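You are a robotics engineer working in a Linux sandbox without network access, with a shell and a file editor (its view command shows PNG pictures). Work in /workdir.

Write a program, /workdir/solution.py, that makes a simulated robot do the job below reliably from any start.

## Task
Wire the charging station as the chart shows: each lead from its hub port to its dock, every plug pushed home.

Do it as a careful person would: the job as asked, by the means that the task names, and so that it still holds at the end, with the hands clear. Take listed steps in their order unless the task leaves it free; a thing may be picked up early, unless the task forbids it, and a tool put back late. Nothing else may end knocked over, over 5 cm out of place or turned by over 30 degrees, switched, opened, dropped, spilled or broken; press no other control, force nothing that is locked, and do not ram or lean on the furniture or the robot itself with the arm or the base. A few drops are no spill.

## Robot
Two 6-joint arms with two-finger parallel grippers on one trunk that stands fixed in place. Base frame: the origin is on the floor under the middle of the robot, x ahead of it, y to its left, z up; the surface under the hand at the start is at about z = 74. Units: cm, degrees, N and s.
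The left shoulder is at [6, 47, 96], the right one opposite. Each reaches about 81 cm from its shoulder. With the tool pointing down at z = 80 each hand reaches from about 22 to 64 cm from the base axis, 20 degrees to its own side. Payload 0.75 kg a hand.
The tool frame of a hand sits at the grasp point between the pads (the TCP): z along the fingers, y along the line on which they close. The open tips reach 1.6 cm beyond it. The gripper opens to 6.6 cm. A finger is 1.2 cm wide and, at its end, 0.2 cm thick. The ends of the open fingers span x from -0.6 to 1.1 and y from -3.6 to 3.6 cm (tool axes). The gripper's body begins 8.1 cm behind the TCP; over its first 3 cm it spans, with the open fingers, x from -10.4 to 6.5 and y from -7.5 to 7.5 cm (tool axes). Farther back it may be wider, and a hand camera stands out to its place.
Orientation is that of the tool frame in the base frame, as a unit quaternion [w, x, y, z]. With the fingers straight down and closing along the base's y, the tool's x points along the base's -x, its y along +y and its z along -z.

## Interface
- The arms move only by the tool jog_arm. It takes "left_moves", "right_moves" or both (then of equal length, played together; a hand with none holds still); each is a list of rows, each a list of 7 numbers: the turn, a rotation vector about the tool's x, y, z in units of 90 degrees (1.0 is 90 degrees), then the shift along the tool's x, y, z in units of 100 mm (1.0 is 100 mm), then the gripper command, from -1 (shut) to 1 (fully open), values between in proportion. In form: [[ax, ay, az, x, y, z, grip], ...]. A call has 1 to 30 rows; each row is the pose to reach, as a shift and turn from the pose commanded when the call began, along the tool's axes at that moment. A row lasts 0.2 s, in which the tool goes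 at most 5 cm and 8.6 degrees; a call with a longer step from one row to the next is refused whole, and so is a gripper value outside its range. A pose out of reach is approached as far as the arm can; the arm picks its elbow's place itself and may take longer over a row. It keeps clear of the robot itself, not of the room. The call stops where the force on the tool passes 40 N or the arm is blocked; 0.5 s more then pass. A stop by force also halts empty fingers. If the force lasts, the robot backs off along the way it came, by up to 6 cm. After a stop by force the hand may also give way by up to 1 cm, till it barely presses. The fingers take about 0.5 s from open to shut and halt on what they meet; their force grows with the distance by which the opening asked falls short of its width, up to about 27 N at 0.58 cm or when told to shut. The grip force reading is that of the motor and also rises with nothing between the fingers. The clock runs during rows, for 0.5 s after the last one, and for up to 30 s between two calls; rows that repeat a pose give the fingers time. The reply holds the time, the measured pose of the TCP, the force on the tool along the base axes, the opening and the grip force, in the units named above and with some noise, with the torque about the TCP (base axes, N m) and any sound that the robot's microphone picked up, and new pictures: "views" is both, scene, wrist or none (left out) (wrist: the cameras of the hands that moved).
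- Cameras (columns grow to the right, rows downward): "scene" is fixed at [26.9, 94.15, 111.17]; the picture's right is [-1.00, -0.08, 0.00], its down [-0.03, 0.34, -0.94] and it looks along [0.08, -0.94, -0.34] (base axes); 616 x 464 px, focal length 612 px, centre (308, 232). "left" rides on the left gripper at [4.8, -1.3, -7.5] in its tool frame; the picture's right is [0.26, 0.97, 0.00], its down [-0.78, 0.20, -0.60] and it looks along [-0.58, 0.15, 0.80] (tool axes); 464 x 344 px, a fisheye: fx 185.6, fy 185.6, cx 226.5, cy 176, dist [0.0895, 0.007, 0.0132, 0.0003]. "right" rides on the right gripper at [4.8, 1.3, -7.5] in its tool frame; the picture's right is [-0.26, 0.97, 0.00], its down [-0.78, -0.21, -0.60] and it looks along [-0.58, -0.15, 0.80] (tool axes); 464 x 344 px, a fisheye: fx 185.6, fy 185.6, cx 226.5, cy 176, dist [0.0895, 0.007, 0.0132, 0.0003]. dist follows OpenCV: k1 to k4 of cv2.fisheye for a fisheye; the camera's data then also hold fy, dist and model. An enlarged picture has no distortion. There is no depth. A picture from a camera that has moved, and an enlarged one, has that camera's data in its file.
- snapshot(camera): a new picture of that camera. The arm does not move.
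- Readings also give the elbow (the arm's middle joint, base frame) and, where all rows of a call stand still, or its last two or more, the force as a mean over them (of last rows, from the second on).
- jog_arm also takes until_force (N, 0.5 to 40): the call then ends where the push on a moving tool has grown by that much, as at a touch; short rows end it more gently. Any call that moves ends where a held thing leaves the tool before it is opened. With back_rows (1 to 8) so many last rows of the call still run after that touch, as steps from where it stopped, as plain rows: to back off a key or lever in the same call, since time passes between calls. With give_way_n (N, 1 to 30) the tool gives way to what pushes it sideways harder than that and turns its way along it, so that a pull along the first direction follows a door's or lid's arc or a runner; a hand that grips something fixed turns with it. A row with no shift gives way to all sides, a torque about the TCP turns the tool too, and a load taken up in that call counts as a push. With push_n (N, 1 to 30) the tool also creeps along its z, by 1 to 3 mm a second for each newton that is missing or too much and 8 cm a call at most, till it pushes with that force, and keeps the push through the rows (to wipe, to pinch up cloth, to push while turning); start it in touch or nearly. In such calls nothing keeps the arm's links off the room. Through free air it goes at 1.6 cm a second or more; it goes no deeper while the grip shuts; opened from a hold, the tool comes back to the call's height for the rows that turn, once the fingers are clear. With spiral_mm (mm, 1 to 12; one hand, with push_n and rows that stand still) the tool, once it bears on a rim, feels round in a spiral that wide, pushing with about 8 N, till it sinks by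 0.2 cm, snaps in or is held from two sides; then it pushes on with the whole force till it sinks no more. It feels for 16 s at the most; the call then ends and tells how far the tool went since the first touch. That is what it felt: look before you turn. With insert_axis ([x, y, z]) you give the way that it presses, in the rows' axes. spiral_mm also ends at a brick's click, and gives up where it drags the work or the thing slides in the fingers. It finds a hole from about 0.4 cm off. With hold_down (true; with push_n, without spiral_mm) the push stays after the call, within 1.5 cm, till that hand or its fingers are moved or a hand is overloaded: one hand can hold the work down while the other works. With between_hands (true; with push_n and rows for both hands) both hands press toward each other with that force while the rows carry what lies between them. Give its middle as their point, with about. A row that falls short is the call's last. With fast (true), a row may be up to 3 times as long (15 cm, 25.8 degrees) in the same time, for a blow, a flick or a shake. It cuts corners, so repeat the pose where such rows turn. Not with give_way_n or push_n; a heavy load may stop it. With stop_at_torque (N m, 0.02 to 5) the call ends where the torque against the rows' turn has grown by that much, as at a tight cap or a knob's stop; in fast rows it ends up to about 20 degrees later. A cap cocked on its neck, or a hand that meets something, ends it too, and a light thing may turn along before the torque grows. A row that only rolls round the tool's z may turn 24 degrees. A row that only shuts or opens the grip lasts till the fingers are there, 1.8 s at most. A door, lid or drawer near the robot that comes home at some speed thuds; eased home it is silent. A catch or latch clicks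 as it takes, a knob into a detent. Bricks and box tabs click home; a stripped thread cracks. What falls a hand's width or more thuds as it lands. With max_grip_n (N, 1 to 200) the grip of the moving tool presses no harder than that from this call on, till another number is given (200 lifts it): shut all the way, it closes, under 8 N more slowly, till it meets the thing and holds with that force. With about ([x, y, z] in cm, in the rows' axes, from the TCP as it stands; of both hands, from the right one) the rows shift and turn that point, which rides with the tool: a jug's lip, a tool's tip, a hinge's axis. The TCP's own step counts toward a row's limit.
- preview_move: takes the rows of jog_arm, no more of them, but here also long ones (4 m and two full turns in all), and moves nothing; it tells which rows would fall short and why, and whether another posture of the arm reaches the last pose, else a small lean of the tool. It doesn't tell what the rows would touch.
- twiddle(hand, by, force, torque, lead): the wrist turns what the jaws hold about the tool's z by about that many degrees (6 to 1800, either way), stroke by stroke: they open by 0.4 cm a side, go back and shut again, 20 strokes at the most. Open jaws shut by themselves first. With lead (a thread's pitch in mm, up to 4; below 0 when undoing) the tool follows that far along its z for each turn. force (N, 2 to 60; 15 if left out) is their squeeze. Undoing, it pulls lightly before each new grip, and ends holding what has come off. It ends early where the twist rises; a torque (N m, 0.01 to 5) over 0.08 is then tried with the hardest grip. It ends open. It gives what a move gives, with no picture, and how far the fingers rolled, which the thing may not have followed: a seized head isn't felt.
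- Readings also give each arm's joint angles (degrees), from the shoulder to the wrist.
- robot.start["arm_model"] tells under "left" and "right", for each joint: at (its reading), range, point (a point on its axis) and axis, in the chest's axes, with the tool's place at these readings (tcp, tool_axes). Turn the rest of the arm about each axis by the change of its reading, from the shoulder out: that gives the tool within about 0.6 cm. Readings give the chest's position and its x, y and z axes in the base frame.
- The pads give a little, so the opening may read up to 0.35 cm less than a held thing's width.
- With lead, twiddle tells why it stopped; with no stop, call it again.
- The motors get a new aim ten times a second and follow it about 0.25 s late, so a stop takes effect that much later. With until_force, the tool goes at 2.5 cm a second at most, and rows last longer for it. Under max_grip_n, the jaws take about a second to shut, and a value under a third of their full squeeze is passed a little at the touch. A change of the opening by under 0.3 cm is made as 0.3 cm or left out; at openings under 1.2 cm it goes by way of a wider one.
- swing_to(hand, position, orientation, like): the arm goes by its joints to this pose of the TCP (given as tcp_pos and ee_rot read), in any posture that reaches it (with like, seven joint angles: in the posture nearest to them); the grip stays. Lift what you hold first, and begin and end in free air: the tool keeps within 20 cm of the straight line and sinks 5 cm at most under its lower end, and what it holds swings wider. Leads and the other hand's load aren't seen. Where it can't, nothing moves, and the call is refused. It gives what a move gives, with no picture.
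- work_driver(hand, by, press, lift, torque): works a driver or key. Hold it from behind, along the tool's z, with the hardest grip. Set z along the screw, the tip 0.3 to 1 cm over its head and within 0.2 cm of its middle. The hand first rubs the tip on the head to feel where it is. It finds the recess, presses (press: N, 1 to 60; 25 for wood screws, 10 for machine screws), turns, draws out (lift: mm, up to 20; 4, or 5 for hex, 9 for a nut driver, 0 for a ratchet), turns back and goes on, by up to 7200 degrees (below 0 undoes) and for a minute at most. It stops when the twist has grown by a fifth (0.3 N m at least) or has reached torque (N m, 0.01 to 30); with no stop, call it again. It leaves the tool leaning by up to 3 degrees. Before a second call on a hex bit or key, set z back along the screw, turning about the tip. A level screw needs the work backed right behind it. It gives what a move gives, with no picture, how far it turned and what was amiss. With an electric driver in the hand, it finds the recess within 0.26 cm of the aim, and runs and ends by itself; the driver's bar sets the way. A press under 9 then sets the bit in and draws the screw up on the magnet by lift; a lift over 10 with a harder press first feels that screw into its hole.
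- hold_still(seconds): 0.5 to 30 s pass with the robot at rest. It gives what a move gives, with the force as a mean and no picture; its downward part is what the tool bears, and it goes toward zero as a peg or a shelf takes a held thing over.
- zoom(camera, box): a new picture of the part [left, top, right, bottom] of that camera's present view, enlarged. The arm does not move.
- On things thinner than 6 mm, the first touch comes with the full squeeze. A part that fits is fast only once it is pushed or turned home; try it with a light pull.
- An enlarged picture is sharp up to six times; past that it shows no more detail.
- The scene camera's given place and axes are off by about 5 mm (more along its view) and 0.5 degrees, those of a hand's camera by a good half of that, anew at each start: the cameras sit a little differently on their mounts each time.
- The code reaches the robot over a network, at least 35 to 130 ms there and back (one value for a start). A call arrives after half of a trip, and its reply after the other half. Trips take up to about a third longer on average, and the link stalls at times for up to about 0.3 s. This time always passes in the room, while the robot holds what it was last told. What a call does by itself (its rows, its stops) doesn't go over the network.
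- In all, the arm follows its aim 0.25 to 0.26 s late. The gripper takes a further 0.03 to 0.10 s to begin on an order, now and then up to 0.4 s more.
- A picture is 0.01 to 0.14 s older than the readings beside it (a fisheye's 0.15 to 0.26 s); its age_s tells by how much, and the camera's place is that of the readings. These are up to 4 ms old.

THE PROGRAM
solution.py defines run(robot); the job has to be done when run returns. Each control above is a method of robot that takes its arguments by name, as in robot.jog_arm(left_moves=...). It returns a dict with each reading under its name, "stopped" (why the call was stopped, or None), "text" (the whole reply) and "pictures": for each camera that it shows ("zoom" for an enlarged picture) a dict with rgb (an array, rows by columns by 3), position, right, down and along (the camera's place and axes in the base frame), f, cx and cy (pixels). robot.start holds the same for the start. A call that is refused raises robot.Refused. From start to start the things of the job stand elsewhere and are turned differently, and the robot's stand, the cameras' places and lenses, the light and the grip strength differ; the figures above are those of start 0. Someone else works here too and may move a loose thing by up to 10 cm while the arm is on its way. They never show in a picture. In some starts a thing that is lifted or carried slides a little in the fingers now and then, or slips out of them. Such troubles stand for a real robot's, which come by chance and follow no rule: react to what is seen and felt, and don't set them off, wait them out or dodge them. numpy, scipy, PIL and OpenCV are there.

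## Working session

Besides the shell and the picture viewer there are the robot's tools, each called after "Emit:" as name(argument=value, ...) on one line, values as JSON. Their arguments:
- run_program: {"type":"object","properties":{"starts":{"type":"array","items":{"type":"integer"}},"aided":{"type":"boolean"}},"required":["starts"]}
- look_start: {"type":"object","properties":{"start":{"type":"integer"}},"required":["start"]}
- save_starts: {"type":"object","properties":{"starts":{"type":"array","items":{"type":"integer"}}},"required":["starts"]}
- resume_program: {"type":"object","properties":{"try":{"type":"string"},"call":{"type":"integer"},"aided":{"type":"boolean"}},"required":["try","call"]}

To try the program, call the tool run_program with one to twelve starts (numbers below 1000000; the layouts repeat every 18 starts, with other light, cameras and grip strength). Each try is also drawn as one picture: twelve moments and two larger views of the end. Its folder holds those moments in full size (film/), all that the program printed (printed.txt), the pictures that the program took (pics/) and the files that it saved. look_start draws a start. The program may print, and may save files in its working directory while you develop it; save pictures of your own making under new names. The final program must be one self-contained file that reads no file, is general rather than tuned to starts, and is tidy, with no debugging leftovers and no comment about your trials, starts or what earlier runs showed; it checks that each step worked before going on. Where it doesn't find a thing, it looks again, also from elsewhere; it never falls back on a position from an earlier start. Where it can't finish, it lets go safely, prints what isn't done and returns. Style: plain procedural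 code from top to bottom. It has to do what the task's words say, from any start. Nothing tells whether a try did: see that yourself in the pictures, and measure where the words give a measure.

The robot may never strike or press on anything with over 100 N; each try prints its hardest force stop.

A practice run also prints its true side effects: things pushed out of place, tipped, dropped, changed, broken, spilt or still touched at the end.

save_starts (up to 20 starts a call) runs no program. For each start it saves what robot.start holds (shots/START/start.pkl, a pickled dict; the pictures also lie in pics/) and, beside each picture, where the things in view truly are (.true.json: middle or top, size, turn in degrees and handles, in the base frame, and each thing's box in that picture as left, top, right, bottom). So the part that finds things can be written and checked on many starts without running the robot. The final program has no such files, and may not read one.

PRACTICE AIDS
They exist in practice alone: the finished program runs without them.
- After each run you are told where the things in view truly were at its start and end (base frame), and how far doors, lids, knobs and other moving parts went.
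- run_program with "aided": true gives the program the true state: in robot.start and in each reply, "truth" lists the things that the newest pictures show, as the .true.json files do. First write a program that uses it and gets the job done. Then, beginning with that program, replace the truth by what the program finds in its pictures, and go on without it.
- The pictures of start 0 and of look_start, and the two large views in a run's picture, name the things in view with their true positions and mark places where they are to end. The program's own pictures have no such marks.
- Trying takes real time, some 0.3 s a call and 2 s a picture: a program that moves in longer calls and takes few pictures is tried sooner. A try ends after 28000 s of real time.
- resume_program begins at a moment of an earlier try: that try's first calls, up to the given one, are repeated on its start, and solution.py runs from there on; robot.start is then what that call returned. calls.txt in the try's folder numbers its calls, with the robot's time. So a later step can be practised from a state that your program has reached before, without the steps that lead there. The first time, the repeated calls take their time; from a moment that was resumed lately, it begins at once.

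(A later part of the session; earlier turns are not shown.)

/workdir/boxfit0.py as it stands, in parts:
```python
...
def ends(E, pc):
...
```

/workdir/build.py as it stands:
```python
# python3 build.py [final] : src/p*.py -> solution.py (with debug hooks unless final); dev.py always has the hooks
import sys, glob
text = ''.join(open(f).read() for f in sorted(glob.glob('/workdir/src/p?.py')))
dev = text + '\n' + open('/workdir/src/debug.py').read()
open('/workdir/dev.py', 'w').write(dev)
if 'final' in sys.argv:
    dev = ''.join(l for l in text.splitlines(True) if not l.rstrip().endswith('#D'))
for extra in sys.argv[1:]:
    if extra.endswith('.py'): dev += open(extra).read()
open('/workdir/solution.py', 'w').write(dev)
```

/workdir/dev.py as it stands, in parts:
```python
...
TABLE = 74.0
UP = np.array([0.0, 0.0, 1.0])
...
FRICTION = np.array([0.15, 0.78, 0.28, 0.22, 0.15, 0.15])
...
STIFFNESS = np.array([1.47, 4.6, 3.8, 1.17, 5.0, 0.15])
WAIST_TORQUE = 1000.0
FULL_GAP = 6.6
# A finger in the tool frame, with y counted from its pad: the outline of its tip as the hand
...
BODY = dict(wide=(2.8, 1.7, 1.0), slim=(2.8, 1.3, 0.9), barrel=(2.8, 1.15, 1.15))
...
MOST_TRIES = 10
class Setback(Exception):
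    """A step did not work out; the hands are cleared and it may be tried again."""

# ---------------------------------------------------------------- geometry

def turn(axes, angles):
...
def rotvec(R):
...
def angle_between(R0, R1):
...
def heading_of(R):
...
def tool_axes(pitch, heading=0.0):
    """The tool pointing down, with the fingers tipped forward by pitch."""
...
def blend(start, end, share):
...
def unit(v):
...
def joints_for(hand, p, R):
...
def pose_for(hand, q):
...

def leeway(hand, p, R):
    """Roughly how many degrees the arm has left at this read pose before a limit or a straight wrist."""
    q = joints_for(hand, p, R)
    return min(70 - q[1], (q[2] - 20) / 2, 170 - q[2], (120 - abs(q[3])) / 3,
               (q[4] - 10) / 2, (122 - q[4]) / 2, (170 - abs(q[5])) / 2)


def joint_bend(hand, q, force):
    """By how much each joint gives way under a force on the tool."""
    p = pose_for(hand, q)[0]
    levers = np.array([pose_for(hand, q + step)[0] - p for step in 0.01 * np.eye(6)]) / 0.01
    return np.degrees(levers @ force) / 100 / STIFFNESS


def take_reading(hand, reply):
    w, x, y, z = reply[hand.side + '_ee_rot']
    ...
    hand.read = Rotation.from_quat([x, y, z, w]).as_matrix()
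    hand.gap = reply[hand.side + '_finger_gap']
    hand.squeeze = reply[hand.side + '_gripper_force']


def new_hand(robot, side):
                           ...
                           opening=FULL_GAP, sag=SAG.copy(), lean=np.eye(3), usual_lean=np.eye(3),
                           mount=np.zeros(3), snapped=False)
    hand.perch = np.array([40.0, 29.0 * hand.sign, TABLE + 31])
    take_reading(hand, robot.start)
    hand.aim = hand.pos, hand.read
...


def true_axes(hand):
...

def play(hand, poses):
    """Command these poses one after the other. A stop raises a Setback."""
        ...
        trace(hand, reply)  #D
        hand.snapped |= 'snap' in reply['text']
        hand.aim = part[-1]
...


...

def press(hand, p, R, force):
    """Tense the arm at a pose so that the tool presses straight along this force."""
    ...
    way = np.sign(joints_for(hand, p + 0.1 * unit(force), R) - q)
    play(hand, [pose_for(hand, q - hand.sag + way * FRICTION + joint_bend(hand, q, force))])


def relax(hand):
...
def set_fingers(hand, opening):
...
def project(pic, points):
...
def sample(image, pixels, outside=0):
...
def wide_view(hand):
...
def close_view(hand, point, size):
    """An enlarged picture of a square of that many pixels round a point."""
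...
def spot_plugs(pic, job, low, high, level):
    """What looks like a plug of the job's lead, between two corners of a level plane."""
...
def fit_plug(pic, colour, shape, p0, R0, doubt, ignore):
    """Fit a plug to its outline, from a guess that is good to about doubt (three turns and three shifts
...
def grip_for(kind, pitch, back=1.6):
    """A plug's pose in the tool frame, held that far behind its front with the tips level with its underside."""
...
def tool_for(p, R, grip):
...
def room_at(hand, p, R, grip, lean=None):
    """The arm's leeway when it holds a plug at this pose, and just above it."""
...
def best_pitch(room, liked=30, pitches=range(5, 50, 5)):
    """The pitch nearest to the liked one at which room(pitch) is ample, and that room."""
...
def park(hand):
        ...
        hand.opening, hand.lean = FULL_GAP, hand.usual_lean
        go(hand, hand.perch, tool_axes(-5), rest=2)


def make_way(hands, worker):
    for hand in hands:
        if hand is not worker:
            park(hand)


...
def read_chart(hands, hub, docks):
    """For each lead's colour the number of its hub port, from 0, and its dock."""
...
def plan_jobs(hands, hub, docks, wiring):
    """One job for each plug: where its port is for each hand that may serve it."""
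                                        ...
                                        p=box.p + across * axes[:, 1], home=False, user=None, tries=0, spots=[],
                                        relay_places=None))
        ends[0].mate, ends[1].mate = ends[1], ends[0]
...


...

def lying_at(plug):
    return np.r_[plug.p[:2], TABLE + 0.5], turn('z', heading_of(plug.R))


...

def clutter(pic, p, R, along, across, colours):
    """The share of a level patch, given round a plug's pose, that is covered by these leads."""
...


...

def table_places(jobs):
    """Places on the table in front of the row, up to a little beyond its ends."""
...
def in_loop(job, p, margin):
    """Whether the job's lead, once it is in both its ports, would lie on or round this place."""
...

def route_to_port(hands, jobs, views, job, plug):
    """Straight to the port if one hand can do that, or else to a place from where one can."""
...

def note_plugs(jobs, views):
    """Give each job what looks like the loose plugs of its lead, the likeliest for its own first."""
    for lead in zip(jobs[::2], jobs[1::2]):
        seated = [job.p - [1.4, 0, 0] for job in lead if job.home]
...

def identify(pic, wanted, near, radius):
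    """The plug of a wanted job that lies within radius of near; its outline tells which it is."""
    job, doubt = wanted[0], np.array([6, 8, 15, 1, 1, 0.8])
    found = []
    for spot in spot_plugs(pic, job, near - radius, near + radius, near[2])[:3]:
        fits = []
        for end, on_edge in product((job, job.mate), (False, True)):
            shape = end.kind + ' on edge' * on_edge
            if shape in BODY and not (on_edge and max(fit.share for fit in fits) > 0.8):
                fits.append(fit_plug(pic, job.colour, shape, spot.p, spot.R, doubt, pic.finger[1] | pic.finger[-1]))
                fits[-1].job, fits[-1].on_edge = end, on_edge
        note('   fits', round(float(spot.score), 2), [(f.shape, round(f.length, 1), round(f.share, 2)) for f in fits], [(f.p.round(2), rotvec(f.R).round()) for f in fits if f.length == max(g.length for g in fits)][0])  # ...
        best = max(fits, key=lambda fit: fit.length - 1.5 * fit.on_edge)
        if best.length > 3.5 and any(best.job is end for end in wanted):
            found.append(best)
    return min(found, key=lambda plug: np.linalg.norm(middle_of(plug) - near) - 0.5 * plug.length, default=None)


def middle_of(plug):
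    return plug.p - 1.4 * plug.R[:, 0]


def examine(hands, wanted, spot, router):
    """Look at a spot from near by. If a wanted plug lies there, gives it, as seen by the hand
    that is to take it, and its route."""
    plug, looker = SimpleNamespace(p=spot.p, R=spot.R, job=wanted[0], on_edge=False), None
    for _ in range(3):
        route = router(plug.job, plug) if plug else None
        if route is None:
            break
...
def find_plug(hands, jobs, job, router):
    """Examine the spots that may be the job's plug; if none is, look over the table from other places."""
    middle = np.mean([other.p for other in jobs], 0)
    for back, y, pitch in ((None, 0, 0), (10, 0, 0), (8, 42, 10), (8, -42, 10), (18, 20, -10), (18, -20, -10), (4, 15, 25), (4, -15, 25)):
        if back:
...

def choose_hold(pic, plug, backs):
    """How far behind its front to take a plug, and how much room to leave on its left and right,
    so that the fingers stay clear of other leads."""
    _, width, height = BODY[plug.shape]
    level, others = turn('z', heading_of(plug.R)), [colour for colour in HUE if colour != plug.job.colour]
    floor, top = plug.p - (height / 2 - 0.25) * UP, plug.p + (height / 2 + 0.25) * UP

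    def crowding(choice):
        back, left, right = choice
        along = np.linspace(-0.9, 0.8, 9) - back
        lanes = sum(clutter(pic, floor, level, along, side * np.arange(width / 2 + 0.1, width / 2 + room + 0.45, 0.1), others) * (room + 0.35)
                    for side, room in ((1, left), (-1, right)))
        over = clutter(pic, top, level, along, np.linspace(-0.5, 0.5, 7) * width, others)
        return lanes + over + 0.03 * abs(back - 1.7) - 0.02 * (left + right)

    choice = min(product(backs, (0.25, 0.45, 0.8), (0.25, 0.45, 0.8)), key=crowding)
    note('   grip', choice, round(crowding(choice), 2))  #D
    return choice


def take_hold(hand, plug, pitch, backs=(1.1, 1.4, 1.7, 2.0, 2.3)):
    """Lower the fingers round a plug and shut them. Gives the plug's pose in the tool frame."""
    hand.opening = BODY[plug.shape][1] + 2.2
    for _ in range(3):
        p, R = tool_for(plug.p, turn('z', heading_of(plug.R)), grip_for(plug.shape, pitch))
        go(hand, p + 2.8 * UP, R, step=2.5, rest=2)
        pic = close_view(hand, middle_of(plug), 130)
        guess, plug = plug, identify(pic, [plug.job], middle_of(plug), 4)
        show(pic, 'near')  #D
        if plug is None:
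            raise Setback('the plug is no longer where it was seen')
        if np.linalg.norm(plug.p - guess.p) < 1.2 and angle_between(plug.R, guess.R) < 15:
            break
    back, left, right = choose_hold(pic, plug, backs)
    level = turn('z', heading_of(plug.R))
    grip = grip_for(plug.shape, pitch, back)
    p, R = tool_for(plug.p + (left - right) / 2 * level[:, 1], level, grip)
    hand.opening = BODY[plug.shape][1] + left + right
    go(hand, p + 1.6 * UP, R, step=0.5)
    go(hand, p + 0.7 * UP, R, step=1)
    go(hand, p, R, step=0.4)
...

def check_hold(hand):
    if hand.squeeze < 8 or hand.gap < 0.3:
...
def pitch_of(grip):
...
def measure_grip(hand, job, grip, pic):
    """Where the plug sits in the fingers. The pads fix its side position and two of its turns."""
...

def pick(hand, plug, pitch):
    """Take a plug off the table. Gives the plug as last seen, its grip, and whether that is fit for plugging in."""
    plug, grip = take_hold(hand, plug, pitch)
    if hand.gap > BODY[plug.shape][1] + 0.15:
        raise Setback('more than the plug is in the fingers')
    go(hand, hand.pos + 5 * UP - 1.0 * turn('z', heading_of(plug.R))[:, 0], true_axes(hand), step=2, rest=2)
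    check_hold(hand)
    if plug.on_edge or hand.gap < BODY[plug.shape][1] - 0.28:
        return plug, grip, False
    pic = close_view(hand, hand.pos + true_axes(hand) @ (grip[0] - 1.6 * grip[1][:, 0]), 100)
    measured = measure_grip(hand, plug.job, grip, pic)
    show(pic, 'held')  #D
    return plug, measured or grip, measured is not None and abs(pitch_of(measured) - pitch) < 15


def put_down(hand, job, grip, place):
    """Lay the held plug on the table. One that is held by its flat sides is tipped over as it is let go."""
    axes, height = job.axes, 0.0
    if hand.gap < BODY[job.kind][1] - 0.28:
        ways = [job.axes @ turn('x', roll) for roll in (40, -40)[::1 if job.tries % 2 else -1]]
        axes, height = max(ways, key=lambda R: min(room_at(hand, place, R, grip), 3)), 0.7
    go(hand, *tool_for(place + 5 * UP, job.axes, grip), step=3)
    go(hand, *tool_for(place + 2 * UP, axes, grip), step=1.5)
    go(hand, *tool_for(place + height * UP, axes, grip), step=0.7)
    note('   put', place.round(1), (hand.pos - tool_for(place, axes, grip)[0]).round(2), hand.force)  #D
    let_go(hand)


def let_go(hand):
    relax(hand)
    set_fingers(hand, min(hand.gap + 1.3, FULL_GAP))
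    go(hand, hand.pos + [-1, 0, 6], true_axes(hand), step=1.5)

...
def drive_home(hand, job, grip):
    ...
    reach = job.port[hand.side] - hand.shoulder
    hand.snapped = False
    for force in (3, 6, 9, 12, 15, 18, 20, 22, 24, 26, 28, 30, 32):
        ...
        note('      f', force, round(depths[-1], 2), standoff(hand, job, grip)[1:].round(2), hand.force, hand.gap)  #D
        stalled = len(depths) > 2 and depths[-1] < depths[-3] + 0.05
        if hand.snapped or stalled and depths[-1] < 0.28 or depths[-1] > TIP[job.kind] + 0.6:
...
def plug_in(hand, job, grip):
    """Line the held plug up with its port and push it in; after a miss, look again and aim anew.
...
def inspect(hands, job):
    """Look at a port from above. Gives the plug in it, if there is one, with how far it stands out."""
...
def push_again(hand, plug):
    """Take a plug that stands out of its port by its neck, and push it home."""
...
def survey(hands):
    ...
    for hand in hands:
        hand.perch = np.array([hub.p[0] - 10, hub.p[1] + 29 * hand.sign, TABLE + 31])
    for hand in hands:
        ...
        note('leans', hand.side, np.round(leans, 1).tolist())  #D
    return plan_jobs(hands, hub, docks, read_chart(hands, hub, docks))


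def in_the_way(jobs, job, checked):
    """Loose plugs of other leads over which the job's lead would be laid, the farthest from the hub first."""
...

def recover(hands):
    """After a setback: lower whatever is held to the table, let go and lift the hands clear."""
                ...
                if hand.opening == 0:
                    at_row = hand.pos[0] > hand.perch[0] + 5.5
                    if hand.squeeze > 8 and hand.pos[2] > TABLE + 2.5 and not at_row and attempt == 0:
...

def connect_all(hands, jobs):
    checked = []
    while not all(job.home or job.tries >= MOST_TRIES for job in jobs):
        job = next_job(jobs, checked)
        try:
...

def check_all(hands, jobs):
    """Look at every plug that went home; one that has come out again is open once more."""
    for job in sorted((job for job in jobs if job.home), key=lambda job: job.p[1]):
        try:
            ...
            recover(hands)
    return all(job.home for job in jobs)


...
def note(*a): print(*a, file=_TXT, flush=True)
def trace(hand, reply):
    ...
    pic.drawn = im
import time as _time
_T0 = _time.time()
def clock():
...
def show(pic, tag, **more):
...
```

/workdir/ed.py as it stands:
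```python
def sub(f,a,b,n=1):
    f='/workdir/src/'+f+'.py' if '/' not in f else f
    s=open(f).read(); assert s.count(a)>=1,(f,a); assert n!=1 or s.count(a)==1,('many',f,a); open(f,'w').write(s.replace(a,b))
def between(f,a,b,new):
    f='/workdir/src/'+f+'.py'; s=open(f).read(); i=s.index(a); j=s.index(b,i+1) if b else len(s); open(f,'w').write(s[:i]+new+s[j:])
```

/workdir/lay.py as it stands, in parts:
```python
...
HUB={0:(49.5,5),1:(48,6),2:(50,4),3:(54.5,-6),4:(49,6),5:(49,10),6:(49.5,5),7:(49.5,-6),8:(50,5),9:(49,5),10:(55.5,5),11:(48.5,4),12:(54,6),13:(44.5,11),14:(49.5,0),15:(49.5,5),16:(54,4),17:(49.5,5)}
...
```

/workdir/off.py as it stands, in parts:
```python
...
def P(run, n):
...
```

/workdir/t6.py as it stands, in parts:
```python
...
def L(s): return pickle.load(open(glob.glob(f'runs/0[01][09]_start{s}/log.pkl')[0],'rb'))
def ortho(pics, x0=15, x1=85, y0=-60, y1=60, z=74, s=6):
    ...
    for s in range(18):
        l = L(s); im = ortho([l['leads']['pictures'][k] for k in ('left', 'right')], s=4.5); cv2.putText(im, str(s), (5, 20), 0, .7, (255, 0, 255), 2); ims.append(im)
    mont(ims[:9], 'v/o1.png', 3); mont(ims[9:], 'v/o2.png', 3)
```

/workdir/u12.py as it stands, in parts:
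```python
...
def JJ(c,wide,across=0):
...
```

View /workdir/v/a.png

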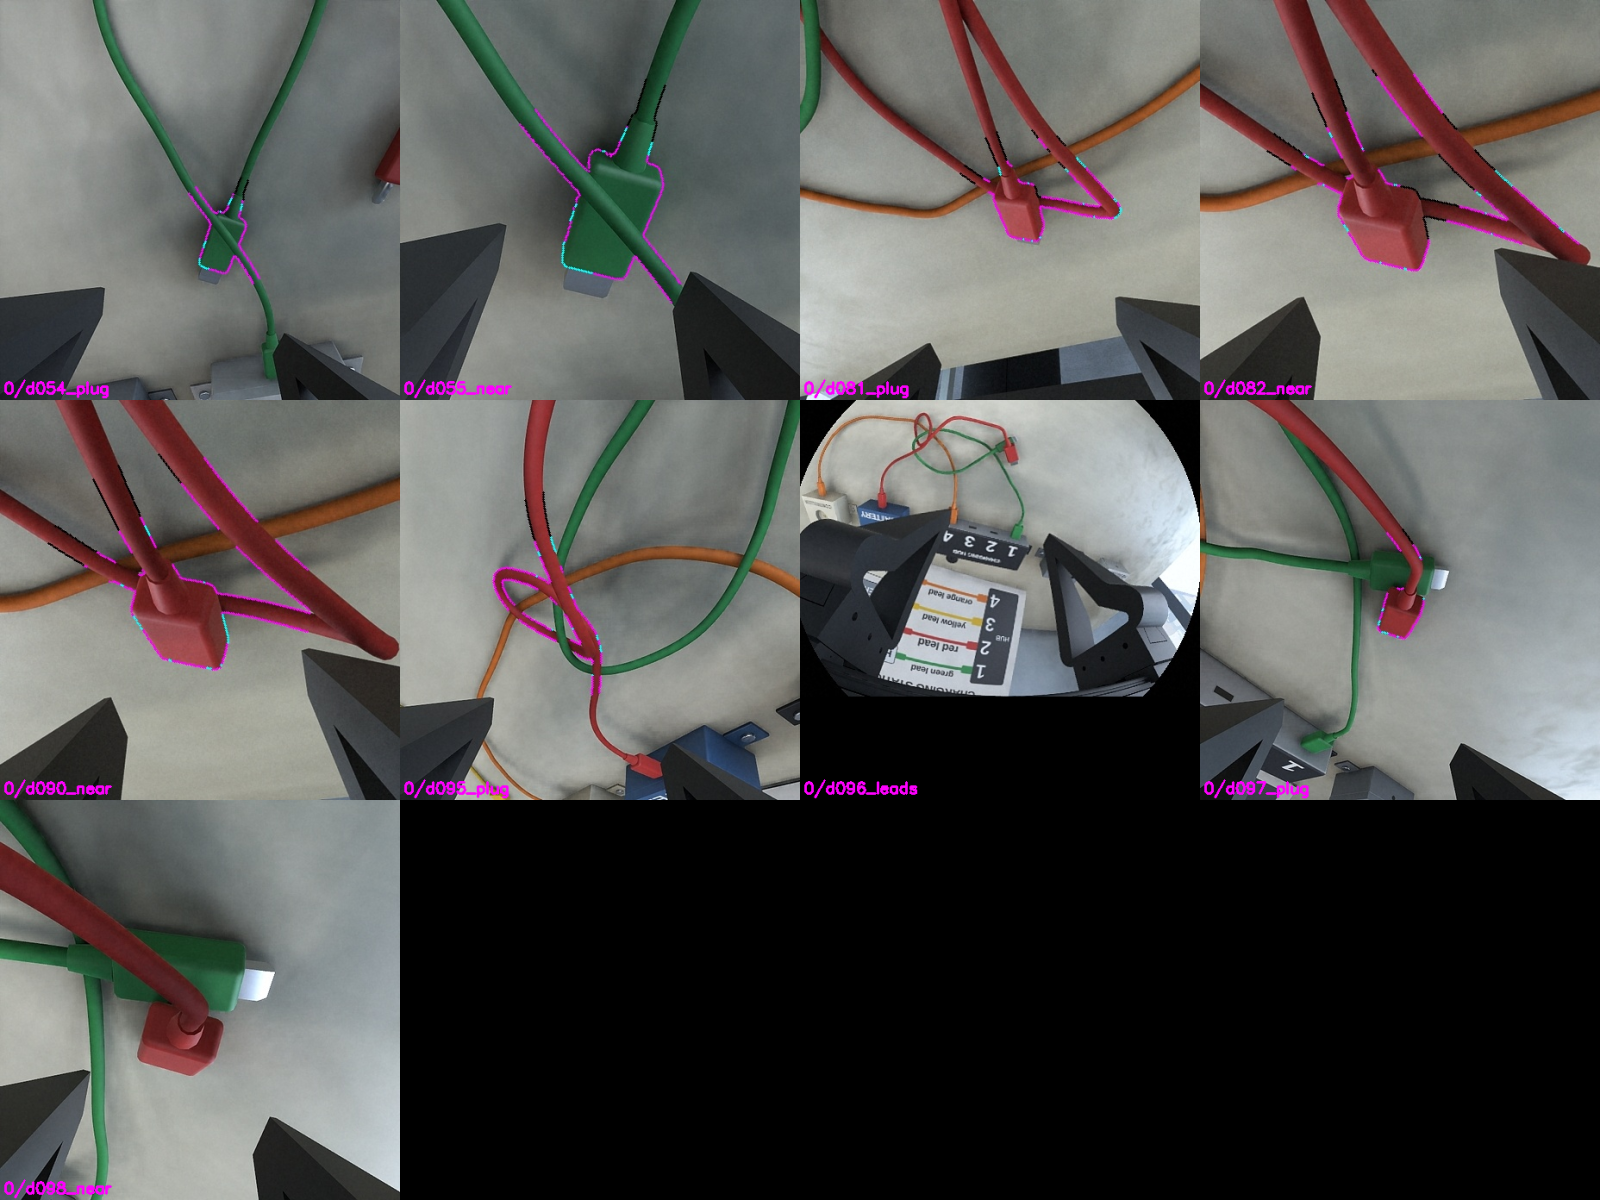

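```bash
cd /workdir && python3 - <<'E'
from t6 import *
from lay import HUB
ims=[]
for s in (0,3,5,7,10,12,13,14):
    l=L(s); hx,hy=HUB[s]; im=ortho([l['leads']['pictures'][k] for k in ('left','right')],x0=10,x1=62,y0=-80,y1=80,s=5); cv2.putText(im,str(s),(5,20),0,.7,(255,0,255),2)
    for y in range(-70,71,10): cv2.putText(im,str(y),((80-y)*5-8,250),0,.4,(255,0,255),1); cv2.line(im,((80-y)*5,200),((80-y)*5,238),(255,0,255),1)
    ims.append(im[:260,:800])
cv2.imwrite('v/a.png',np.vstack([np.hstack(ims[i:i+2]) for i in range(0,8,2)]))
E
```

```text
(no output)
```

View /workdir/v/a.png

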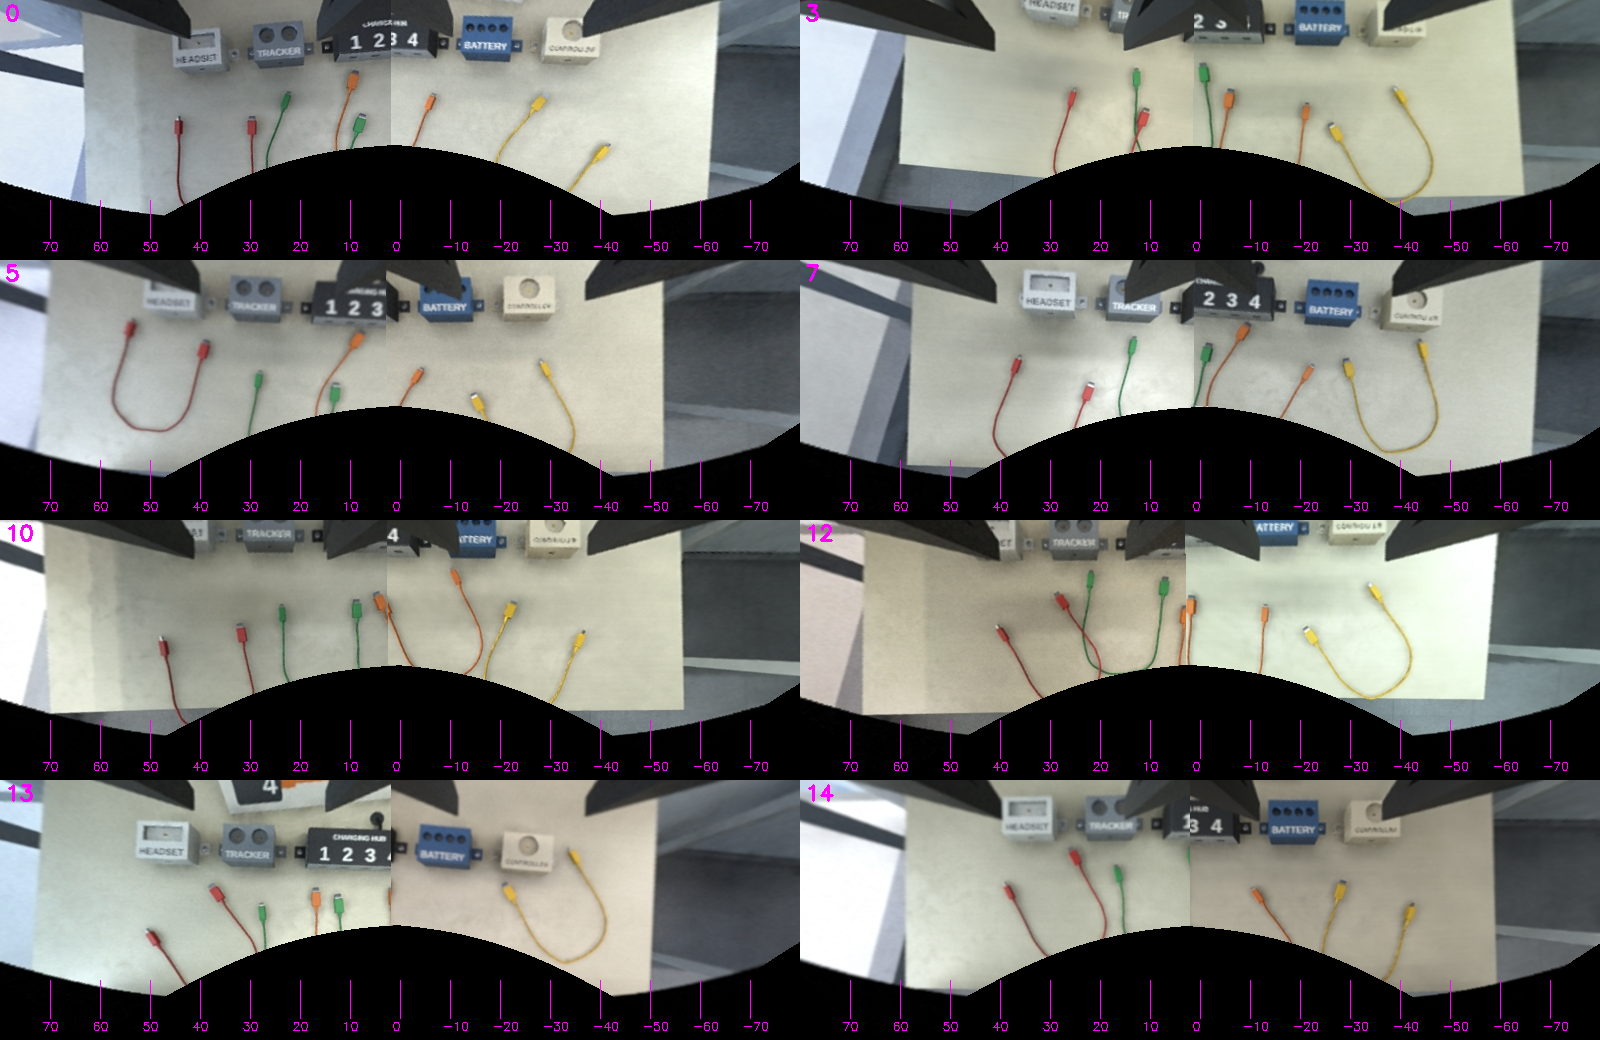

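```bash
cd /workdir && cp -r src src_v2 && python3 - <<'E'
from ed import *
# ---- arms
between('p1','def leeway','def joint_bend','''def leeway(hand, p, R):
    """Roughly how many degrees the arm has left at this read pose before a limit, a straight wrist,
    or the gripper's body meeting the robot's own platform."""
    q = joints_for(hand, p, R)
    off_platform = p[0] - 9.5 * R[0, 2] + 0.4 * (p[2] - TABLE) - 24.6 - 1.5 * abs(R[0, 1]) - 3 * max(R[0, 0], 0)
    return min(70 - q[1], (q[2] - 20) / 2, 170 - q[2], (120 - abs(q[3])) / 3,
               (q[4] - 10) / 2, (122 - q[4]) / 2, (170 - abs(q[5])) / 2, 3 * off_platform)


''')
sub('p1','''WAIST_TORQUE = 1000.0
''','''LOWEST, HIGHEST = np.array([[-170, -100, 14, -170, -100, -174], [170, 69.7, 175, 170, 125, 174]])
WAIST_TORQUE = 1000.0
''')
sub('p1','mount=np.zeros(3), snapped=False)','mount=np.zeros(3), heard=set())')
between('p1','def play(hand','def press','''def play(hand, poses, preview=False):
    """Command these poses one after the other. A stop, or a pose out of reach, raises a Setback."""
    path = [hand.aim]
    for pose in poses:
        last = path[-1]
        count = int(max(np.linalg.norm(pose[0] - last[0]) / 4.8, angle_between(last[1], pose[1]) / 8.3)) + 1
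        path += [blend(last, pose, (k + 1) / count) for k in range(count)]
    for first in range(1, len(path), 30):
        p0, R0 = hand.aim
        part = path[first:first + 30]
        rows = [[*(rotvec(R0.T @ R) / 90), *(R0.T @ (p - p0) / 10), 2 * hand.opening / FULL_GAP - 1] for p, R in part]
        moves = {hand.side + '_moves': np.array(rows).tolist()}
        if preview and 'fall short' in hand.robot.preview_move(**moves)['text']:
            note('   short', hand.robot.preview_move(**moves)['text'][:200], part[-1][0].round(1))  #D
            raise Setback('the arm cannot reach there')
        follow(hand, hand.robot.jog_arm(**moves, views='none'), part[-1])


def follow(hand, reply, aim):
    """Take in what a move toward this aim has reported."""
    take_reading(hand, reply)
    trace(hand, reply)  #D
    hand.heard |= {sound for sound in ('snap', 'pop') if sound in reply['text']}
    hand.aim = aim
    if reply['stopped'] or 'now the measured' in reply['text']:
        hand.aim = hand.pos, hand.read
        raise Setback(reply['stopped'] or 'the arm fell short')


def anchor(hand):
    """Give the present aim in absolute terms, so that errors of the relative moves do not add up."""
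    p, R = hand.aim
    x, y, z, w = Rotation.from_matrix(R).as_quat().tolist()
    follow(hand, hand.robot.swing_to(hand=hand.side, position=p.tolist(), orientation=[w, x, y, z], like=hand.joints), hand.aim)


def path_to(hand, goal, step):
    """Joint angles from here to the goal: along a straight line, unless that would flip the wrist,
    and in steps that are not too long for the tool or for a joint."""
    q = np.array([joints_for(hand, *blend((hand.pos, hand.read), goal, share)) for share in np.linspace(0, 1, 41)])
    if np.abs(np.diff(q, axis=0)).max() > 15 or q[:, 4].min() < min(12, q[0, 4], q[-1, 4]) - 1:
        q = np.linspace(q[0], q[-1], 41)
    least = max(np.linalg.norm(goal[0] - hand.pos) / step, angle_between(hand.read, goal[1]) / 7) / 40
    rows = np.r_[0, np.cumsum(np.maximum((np.abs(np.diff(q, axis=0)) / [6, 6, 7, 12, 12, 12]).max(1), least + 1e-9))]
    marks = np.linspace(0, rows[-1], int(rows[-1]) + 2)
    return np.column_stack([np.interp(marks, rows, angles) for angles in q.T])


def go(hand, p, R, step=3.5, rest=0):
    """Bring the tool to a pose. Each joint is aimed past its friction, whose band is learned on the way."""
    goal = np.asarray(p, float), R @ hand.lean.T
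    q = path_to(hand, goal, step)
    way = np.sign(np.diff(q, axis=0))
    aims = np.where(np.ptp(q, axis=0) < 0.06, joints_for(hand, *hand.aim), q[1:] - hand.sag + way * FRICTION).clip(LOWEST, HIGHEST)
    play(hand, [pose_for(hand, aim) for aim in [*aims] + [aims[-1]] * rest], preview=len(aims) > 4 or leeway(hand, *goal) < 3)
    reached = joints_for(hand, hand.pos, hand.read)
    offset = reached - aims[-1]
    moved = (reached - q[-2]) * way[-1] > 0.15
    hand.sag = np.where(moved, 0.4 * hand.sag + 0.6 * (offset + way[-1] * FRICTION),
                        np.clip(hand.sag, offset - FRICTION, offset + FRICTION)).clip(-2, 2)


''')
sub('p1','''    play(hand, [pose_for(hand, q - hand.sag + way * FRICTION + joint_bend(hand, q, force))])''',
'''    play(hand, [pose_for(hand, np.clip(q - hand.sag + way * FRICTION + joint_bend(hand, q, force), LOWEST, HIGHEST))])''')
sub('p1','''    hand.gap = reply[''','''    hand.joints = list(reply[hand.side + '_joint angles'])
    hand.gap = reply[''')
sub('p1','hand.perch = np.array([40.0,','hand.perch = np.array([37.0,')
sub('p4','''        go(hand, hand.perch, tool_axes(-5), rest=2)
''','''        go(hand, hand.perch, tool_axes(-5))
        anchor(hand)
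''')
sub('p5','hub.p[0] - 10, hub.p[1] + 29','hub.p[0] - 13, hub.p[1] + 29')
sub('p5','hand.perch[0] + 5.5','hand.perch[0] + 8.5')
sub('p5','hand.snapped = False',"hand.heard.discard('snap')")
sub('p5','hand.snapped',"'snap' in hand.heard",0)
sub('p5',"stalled = len(depths) > 2 and depths[-1] < depths[-3] + 0.05","stalled = force >= 15 and depths[-1] < depths[-3] + 0.05")

# ---- routes
between('p5','def lying_at','def clutter','''def axes_to_take(plug):
    """A plug's axes without their roll, and without their tilt unless it clearly stands nose down."""
    tilt = np.degrees(np.arcsin(-plug.R[2, 0]))
    return turn('ZY', [heading_of(plug.R), tilt if tilt > 15 else 0])


def lying_at(plug):
    R = axes_to_take(plug)
    return np.r_[plug.p[:2], TABLE + 0.5 - R[2, 0]], R


def room_at_port(hand, job, grip):
    return room_at(hand, job.port[hand.side], job.axes, grip, job.lean[hand.side])


def direct_route(job, p, R):
    """A hand and pitch that can take a plug from this pose to its port, if there are any."""
    routes = []
    for hand in job.hands:
        def room(pitch):
            grip = grip_for(job.kind, pitch)
            return min(room_at(hand, p, R, grip), room_at_port(hand, job, grip) + 1)

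        pitch, spare = best_pitch(room)
        if spare > 2:
            routes.append(SimpleNamespace(hand=hand, pitch=pitch, direct=True, merit=min(spare, 6) - job.lever[hand.side] / 4))
    return max(routes, key=lambda route: route.merit, default=None)


def best_place(hand, job, grip, places, spare):
    """The cheapest of these (cost, place) at which the hand can lay a plug down."""
    return next(((cost, place) for cost, place in places if room_at(hand, place, job.axes, grip) > spare), None)


def table_route(hands, job, p, R, places):
    """A hand and pitch that can take a plug from this pose to one of these places on the table."""
    routes = []
    for hand, pitch in product(hands, range(-25, 50, 10)):
        grip = grip_for(job.kind, pitch)
        spare = room_at(hand, p, R, grip)
        choice = best_place(hand, job, grip, places, 3) if spare > 0 else None
        if choice:
            merit = min(spare, 6) - 10 * choice[0] - 0.04 * abs(pitch - 25)
            routes.append(SimpleNamespace(hand=hand, pitch=pitch, direct=False, merit=merit))
    return max(routes, key=lambda route: route.merit, default=None)


''')
between('p5','def clutter','def table_places','''def clutter(pic, mask, p, R, along, across):
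    """The share of a patch, given round a plug's pose, that is covered by a mask."""
    a, b = (v.reshape(1, -1, 1) for v in np.meshgrid(along, across))
    return sample(mask, project(pic, p + a * R[:, 0] + b * R[:, 1])).mean()


def other_leads(pic, colour):
    return np.any([mask for other, mask in pic.lead.items() if other != colour], 0)


def rate_places(views, job, places, start):
    """What it costs to lay a plug at each place, cheapest first: other leads there, its lead's other plug, and the way."""
    rated = []
    for place in places:
        if not job.mate.home or np.linalg.norm(place - job.mate.p) < 32:
            pic = min(views, key=lambda pic: np.linalg.norm(pic.at - place))
            others = other_leads(pic, job.colour)
            cost = (8 * clutter(pic, others, place, job.axes, np.arange(-5, 2, 0.25), np.arange(-3, 3.1, 0.25))
                    + 3 * clutter(pic, others, place, job.axes, np.arange(-8, 3, 0.25), np.arange(-5, 5.1, 0.25))
                    + sum(np.exp(-(np.linalg.norm(spot.p - place) / 6) ** 2) for spot in job.spots
                          if np.linalg.norm(spot.p - start) > 4)
                    + job.mate.home * np.exp(-((place[1] - job.mate.p[1]) / 3.5) ** 2))
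            rated.append((cost + 0.01 * np.linalg.norm(place - start), place))
    return sorted(rated, key=lambda choice: choice[0])


''')
between('p5','def route_to_port','# ------------------------------------------------------------','''def relay_places(jobs, views, job, plug):
    """Places from which one hand can take the plug to its port."""
    if job.relays is None:
        job.relays = [place for place in table_places(jobs) if abs(place[1] - job.p[1]) < 32
                      and all(direct_route(job, place + [1, side, 0], job.axes) for side in (-2, 2))]
    return rate_places(views, job, job.relays, plug.p)


def aside_places(jobs, views, job, plug):
    """Places outside the loops of the leads that are laid before this one."""
    earlier = [other for other in jobs if other.turn < job.turn]
    return rate_places(views, job, [place for place in table_places(jobs)
                                    if not any(in_loop(other, place, 7.5) for other in earlier)], plug.p)


def route_to_port(hands, jobs, views, job, plug):
    """Straight to the port if one hand can do that, or else to a place from where one can."""
    route = None if plug.on_edge else direct_route(job, *lying_at(plug))
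    return route or table_route(hands, job, *lying_at(plug), relay_places(jobs, views, job, plug))


def route_aside(hands, jobs, views, job, plug):
    return table_route(hands, job, *lying_at(plug), aside_places(jobs, views, job, plug))


''')
sub('p4','relay_places=None))','relays=None, turn=None))')

# ---- finding
between('p5','def identify','def examine','''def identify(pic, wanted, near, radius):
    """The plug of a wanted job that lies within radius of near; its outline tells which it is.
    Most plugs lie flat, but one may lie on its edge or stand nose down."""
    job, doubt = wanted[0], np.array([6, 8, 15, 1, 1, 0.8])
    found = []
    for spot in spot_plugs(pic, job, near - radius, near + radius, near[2])[:3]:
        fits = []
        for on_edge, tilt in ((False, 0), (True, 0), (False, 25), (False, 50)):
            if all(fit.share < 0.8 for fit in fits):
                R = spot.R @ turn('y', tilt)
                p = spot.middle + unit(pic.at - spot.middle) * tilt / 25 + 1.4 * R[:, 0]
                for end in (job, job.mate):
                    shape = end.kind + ' on edge' * on_edge
                    if shape in BODY:
                        fits.append(fit_plug(pic, job.colour, shape, p, R, doubt * (1 + tilt / 25), pic.finger[1] | pic.finger[-1]))
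                        fits[-1].job, fits[-1].on_edge = end, on_edge
        note('   fits', round(float(spot.score), 2), [(f.shape, round(f.length, 1), round(f.share, 2)) for f in fits], [(f.p.round(2), Rotation.from_matrix(f.R).as_euler('ZYX', degrees=True).round()) for f in fits if f.length == max(g.length for g in fits)][0])  #D
        best = max(fits, key=lambda fit: fit.length - 1.5 * fit.on_edge)
        redraw(pic, job.colour, best)  #D
        if best.length > 3.5 and any(best.job is end for end in wanted):
            found.append(best)
    return min(found, key=lambda plug: np.linalg.norm(middle_of(plug) - near) - 0.5 * plug.length, default=None)


def middle_of(plug):
    return plug.p - 1.4 * plug.R[:, 0]


''')
sub('p5','((None, 0, 0), (10, 0, 0), (8, 42, 10), (8, -42, 10), (18, 20, -10), (18, -20, -10), (4, 15, 25), (4, -15, 25))',
 '((None, 0, 0), (17, 0, -10), (8, 42, 10), (8, -42, 10), (18, 28, -10), (18, -28, -10), (4, 15, 25), (4, -15, 25))')

# ---- picking
between('p5','def choose_hold','def check_hold','''def choose_hold(pic, plug, backs):
    """How far behind its front to take a plug, and how much room to leave on its left and right,
    so that the fingers stay clear of cables."""
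    length, width, height = BODY[plug.shape]
    R, others = axes_to_take(plug), other_leads(pic, plug.job.colour)
    cables = (others | pic.lead[plug.job.colour]).astype(np.uint8)
    block = np.array(list(product((0.2, -length - 0.2), (-0.5 * width - 0.15, 0.5 * width + 0.15), (-0.6 * height, 0.6 * height))))
    neck = np.array(list(product([-length - 2], (-0.45, 0.45), (-0.45, 0.45))))
    cv2.fillConvexPoly(cables, cv2.convexHull(project(pic, plug.p + np.vstack([block, neck]) @ plug.R.T).astype(np.int32)), 0)
    cables |= others
    floor, top = plug.p - (height / 2 - 0.25) * UP, plug.p + (height / 2 + 0.25) * UP

    def crowding(choice):
        back, left, right = choice
        along = np.linspace(-0.9, 0.8, 9) - back
        lanes = sum(clutter(pic, cables, level, R, along, side * np.arange(width / 2 + 0.1, width / 2 + room + 0.45, 0.1))
                    * (room + 0.35) * weight
                    for side, room in ((1, left), (-1, right)) for level, weight in ((floor, 1), (top, 0.3)))
        over = clutter(pic, others, top, R, along, np.linspace(-0.5, 0.5, 7) * width)
        return lanes + over + 0.03 * abs(back - 1.7) - 0.02 * (left + right)

    choice = min(product(backs, (0.25, 0.45, 0.8), (0.25, 0.45, 0.8)), key=crowding)
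    note('   grip', choice, round(crowding(choice), 2))  #D
    return choice


def take_hold(hand, plug, pitch, backs=(1.1, 1.4, 1.7, 2.0, 2.3)):
    """Lower the fingers round a plug and shut them. Gives the plug's pose in the tool frame."""
    hand.opening = BODY[plug.shape][1] + 2.2
    for _ in range(3):
        p, R = tool_for(plug.p, axes_to_take(plug), grip_for(plug.shape, pitch))
        go(hand, p + 2.8 * UP, R, step=2.5, rest=2)
        pic = close_view(hand, middle_of(plug), 130)
        guess, plug = plug, identify(pic, [plug.job], middle_of(plug), 4)
        show(pic, 'near')  #D
        if plug is None:
            raise Setback('the plug is no longer where it was seen')
        if np.linalg.norm(plug.p - guess.p) < 1.2 and angle_between(plug.R, guess.R) < 15:
            break
    back, left, right = choose_hold(pic, plug, backs)
    axes, grip = axes_to_take(plug), grip_for(plug.shape, pitch, back)
    p, R = tool_for(plug.p + (left - right) / 2 * axes[:, 1], axes, grip)
    hand.opening = BODY[plug.shape][1] + left + right
    go(hand, p + 1.6 * UP, R, step=0.5)
    go(hand, p + 0.7 * UP, R, step=1)
    go(hand, p, R, step=0.4)
    note('   down', (hand.pos - p).round(2), hand.force)  #D
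    if hand.pos[2] > p[2] + 0.2:
        relax(hand)
    set_fingers(hand, 0)
    check_hold(hand)
    tilt = np.degrees(np.arcsin(axes[2, 0]) - np.arcsin(plug.R[2, 0]))
    return plug, (grip[0], grip[1] @ turn('y', tilt))


''')
between('p5','def pick(','def let_go','''def pick(hand, plug, pitch):
    """Take a plug off the table. Gives the plug as last seen, its grip, and whether that is fit for plugging in."""
    plug, grip = take_hold(hand, plug, pitch)
    if hand.gap > BODY[plug.shape][1] + 0.15:
        raise Setback('more than the plug is in the fingers')
    go(hand, hand.pos + 5 * UP - [hand.pos[0] > plug.job.p[0] - 8, 0, 0], true_axes(hand), step=2, rest=2)
    check_hold(hand)
    if plug.on_edge or hand.gap < BODY[plug.shape][1] - 0.28:
        return plug, grip, False
    pic = close_view(hand, hand.pos + true_axes(hand) @ (grip[0] - 1.6 * grip[1][:, 0]), 100)
    measured = measure_grip(hand, plug.job, grip, pic)
    show(pic, 'held')  #D
    return plug, measured or grip, measured is not None and -8 < pitch_of(measured) < 52


def put_down(hand, job, grip, places):
    """Lay the held plug at the best place in reach. One that is held by its flat sides is tipped over as it is let go."""
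    choice = best_place(hand, job, grip, places, 2) or best_place(hand, job, grip, places, 0)
    if choice is None:
        raise Setback('there is no place in reach to lay the plug')
    place, axes, height = choice[1], job.axes, 0.0
    if hand.gap < BODY[job.kind][1] - 0.28:
        ways = [job.axes @ turn('x', roll) for roll in (40, -40)[::1 if job.tries % 2 else -1]]
        axes, height = max(ways, key=lambda R: min(room_at(hand, place, R, grip), 3)), 0.7
    go(hand, *tool_for(place + 5 * UP, job.axes, grip), step=3)
    go(hand, *tool_for(place + 2 * UP, axes, grip), step=1.5)
    go(hand, *tool_for(place + height * UP, axes, grip), step=0.7)
    note('   put', place.round(1), (hand.pos - tool_for(place, axes, grip)[0]).round(2), hand.force)  #D
    let_go(hand)


''')

# ---- order
between('p5','def in_the_way','def recover','''def in_order(jobs):
    """Put the plugs in an order in which the leads do not get hooked round each other. First come the
    leads that lie near their ports and will not cross: all their dock ends, which draws them apart, then
    their hub ends. The other leads are then laid over them one by one."""
    def way(lead):
        spots = [spot.p[1] for spot in lead[0].spots[:2]]
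        return abs(np.mean(spots) - (lead[0].p[1] + lead[1].p[1]) / 2) if spots else 25

    first, later = [], []
    for lead in sorted(leads_of(jobs), key=way):
        crossing = any(in_loop(other, job.p, 0) for other, _ in first for job in lead)
        (later if crossing else first).append(lead)
    for number, lead in [(0, lead) for lead in first] + list(enumerate(later, 1)):
        lead[0].turn = lead[1].turn = number
    first.sort(key=lambda lead: lead[1].p[1])
    return [dock for _, dock in first] + [hub for hub, _ in first] + [job for lead in later for job in lead]


def in_the_way(jobs, job, checked):
    """Loose plugs of later leads over which the job's lead would be laid, the farthest from the hub first."""
    spots = [(other, spot) for other in jobs if other.turn > job.turn and not other.home and other.tries < MOST_TRIES
             for spot in other.spots[:1] if spot.score > 0.6 and in_loop(job, spot.middle, 4.5)
             and all(colour != other.colour or np.linalg.norm(spot.p - p) > 2.5 for colour, p in checked)]
    middle = np.mean([other.p[1] for other in jobs])
    return sorted(spots, key=lambda item: -abs(item[1].p[1] - middle))


def work_on(hands, jobs, views, job, checked):
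    """One step toward getting the job's plug home: clear its way, bring it nearer, or plug it in."""
    if job.user:
        plug = inspect(hands, job)
        if plug is None:
            job.user = None
        else:
            push_again(job.user, plug)
        return

    for other, spot in in_the_way(jobs, job, checked):
        found = examine(hands, [end for end in (other, other.mate) if not end.home], spot, partial(route_aside, hands, jobs, views))
        if found and in_loop(job, middle_of(found[0]), 5.5):
            plug, route = found
            note('aside', plug.job.colour, plug.shape, route.hand.side, route.pitch, plug.p.round(1), round(heading_of(plug.R)))  #D
            plug, grip, _ = pick(route.hand, plug, route.pitch)
            put_down(route.hand, plug.job, grip, aside_places(jobs, views, plug.job, plug))
            return
        checked.append((other.colour, spot.p))

    plug, route = find_plug(hands, jobs, job, partial(route_to_port, hands, jobs, views))
    note('route', route.hand.side, route.pitch, plug.shape, plug.p.round(1), round(heading_of(plug.R)), route.direct)  #D
    plug, grip, sound = pick(route.hand, plug, route.pitch)
    if sound and route.direct and room_at_port(route.hand, job, grip) > -0.5:
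        job.home = plug_in(route.hand, job, grip)
        let_go(route.hand)
    else:
        put_down(route.hand, job, grip, relay_places(jobs, views, job, plug))


''')
between('p5','def connect_all','def check_all','''def look_over(hands, jobs):
    make_way(hands, None)
    views = [wide_view(hand) for hand in hands]
    note_plugs(jobs, views)
    return views


def connect_all(hands, jobs):
    checked = []
    while True:
        if any('pop' in hand.heard for hand in hands):
            check_all(hands, jobs)
        job = next((job for job in jobs if not job.home and job.tries < MOST_TRIES), None)
        if job is None:
            return
        try:
            views = look_over(hands, jobs)
            note('JOB', job.name, job.tries, clock())  #D
            work_on(hands, jobs, views, job, checked)
        except (Setback, hands[0].robot.Refused) as trouble:
            print(f'{job.name}: {trouble}')
            note('SETBACK', trouble)  #D
            recover(hands)
        job.tries += 1


''')
sub('p5','''    for job in sorted((job for job in jobs if job.home), key''','''    for hand in hands:
        hand.heard.clear()
    for job in sorted((job for job in jobs if job.home), key''')
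sub('p5','''    return plan_jobs(hands, hub, docks, read_chart(hands, hub, docks))''','''    jobs = plan_jobs(hands, hub, docks, read_chart(hands, hub, docks))
    look_over(hands, jobs)
    return in_order(jobs)''')
sub('p5','''def note_plugs(jobs, views):''','''def leads_of(jobs):
    """The jobs in pairs: the hub end and the dock end of each lead."""
    return [(job, job.mate) for job in jobs if job.kind == 'wide']


def note_plugs(jobs, views):''')
sub('p5','for lead in zip(jobs[::2], jobs[1::2]):','for lead in leads_of(jobs):')
sub('p5','''        connect_all(hands, jobs)
        if check_all(hands, jobs):
            break''','''        connect_all(hands, jobs)
        check_all(hands, jobs)
        if all(job.home or job.tries >= MOST_TRIES for job in jobs):
            break''')
sub('p5','''    return all(job.home for job in jobs)
''','')
sub('debug','import time as _time','''def redraw(pic, colour, fit):
    fit_plug(pic, colour, fit.shape, fit.p, fit.R, np.full(6, 1e-4), pic.finger[1] | pic.finger[-1])
import time as _time''')
E
python3 build.py && python3 - <<'E'
from off import *
from u12 import JJ
for n,c,near in [(54,'green',(41,37,74.5)),(55,'green',(41,37,74.5)),(81,'red',(33.5,-16,74.5)),(82,'red',(33.5,-16,75)),(90,'red',(33.5,-16,75)),(97,'red',(35,6.5,74.5)),(98,'red',(35,6.5,74.6))]:
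    hand,pic=P('023_start0',n); t=time.time(); r=identify(pic,[JJ(c,1)],np.array(near,float),5); print(n,round(time.time()-t,1))
    if r: choose_hold(pic,r,(1.1,1.4,1.7,2,2.3))
E
```

```text
   fits 0.85 [('wide', 10.5, 0.78), ('slim', 5.0, 0.41), ('wide on edge', 3.3, 0.26), ('slim on edge', 3.1, 0.3), ('wide', 10.2, 0.76), ('slim', 5.7, 0.52), ('wide', 10.2, 0.76), ('slim', 4.9, 0.46)] (array([41.96, 36.84, 74.52]), array([-31.,  -1.,   1.]))
54 0.8
   grip (1.1, 0.25, 0.8) 0.13
   fits 0.81 [('wide', 9.6, 0.77), ('slim', 5.5, 0.52), ('wide on edge', 4.8, 0.42), ('slim on edge', 2.8, 0.29), ('wide', 9.6, 0.77), ('slim', 4.9, 0.47), ('wide', 3.5, 0.29), ('slim', 4.9, 0.47)] (array([41.95, 37.11, 74.63]), array([-31.,  -3.,   0.]))
55 1.3
   grip (2.3, 0.8, 0.25) 0.16
   fits 0.74 [('wide', 4.1, 0.32), ('barrel', 1.6, 0.14), ('wide on edge', 3.0, 0.22), ('wide', 4.1, 0.4), ('barrel', 2.1, 0.25), ('wide', 4.4, 0.42), ('barrel', 3.5, 0.39)] (array([ 32.67, -16.05,  75.07]), array([176.,  29.,  -3.]))
   fits 0.62 [('wide', 2.1, 0.17), ('barrel', 2.7, 0.21), ('wide on edge', 4.0, 0.31), ('wide', 3.0, 0.25), ('barrel', 3.2, 0.26), ('wide', 0.5, 0.05), ('barrel', 2.4, 0.23)] (array([ 31.57, -20.17,  74.62]), array([-149.,    1.,   -6.]))
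81 2.2
   grip (2.3, 0.25, 0.45) 0.13
   fits 0.72 [('wide', 3.3, 0.35), ('barrel', 2.0, 0.22), ('wide on edge', 2.3, 0.22), ('wide', 2.8, 0.26), ('barrel', 3.0, 0.38), ('wide', 1.0, 0.07), ('barrel', 2.5, 0.15)] (array([ 32.11, -15.57,  74.68]), array([180.,  12.,   8.]))
82 1.4
   fits 0.74 [('wide', 3.7, 0.39), ('barrel', 2.1, 0.25), ('wide on edge', 2.3, 0.22), ('wide', 3.4, 0.36), ('barrel', 2.6, 0.33), ('wide', 1.4, 0.11), ('barrel', 2.4, 0.16)] (array([ 32.14, -15.52,  74.66]), array([179.,  14.,  11.]))
90 1.5
   grip (1.4, 0.25, 0.8) 0.16
   fits 0.63 [('wide', 3.7, 0.5), ('barrel', 2.4, 0.33), ('wide on edge', 1.9, 0.27), ('wide', 7.4, 0.97), ('barrel', 4.1, 0.64)] (array([36.03,  7.43, 73.96]), array([40., 29.,  4.]))
97 0.6
   grip (1.7, 0.8, 0.45) -0.02
   fits 0.56 [('wide', 3.5, 0.59), ('barrel', 2.3, 0.39), ('wide on edge', 2.8, 0.47), ('wide', 6.1, 0.94), ('barrel', 3.7, 0.7)] (array([36.29,  7.31, 74.09]), array([40., 30.,  4.]))
98 1.0
   grip (1.7, 0.8, 0.25) -0.02
```

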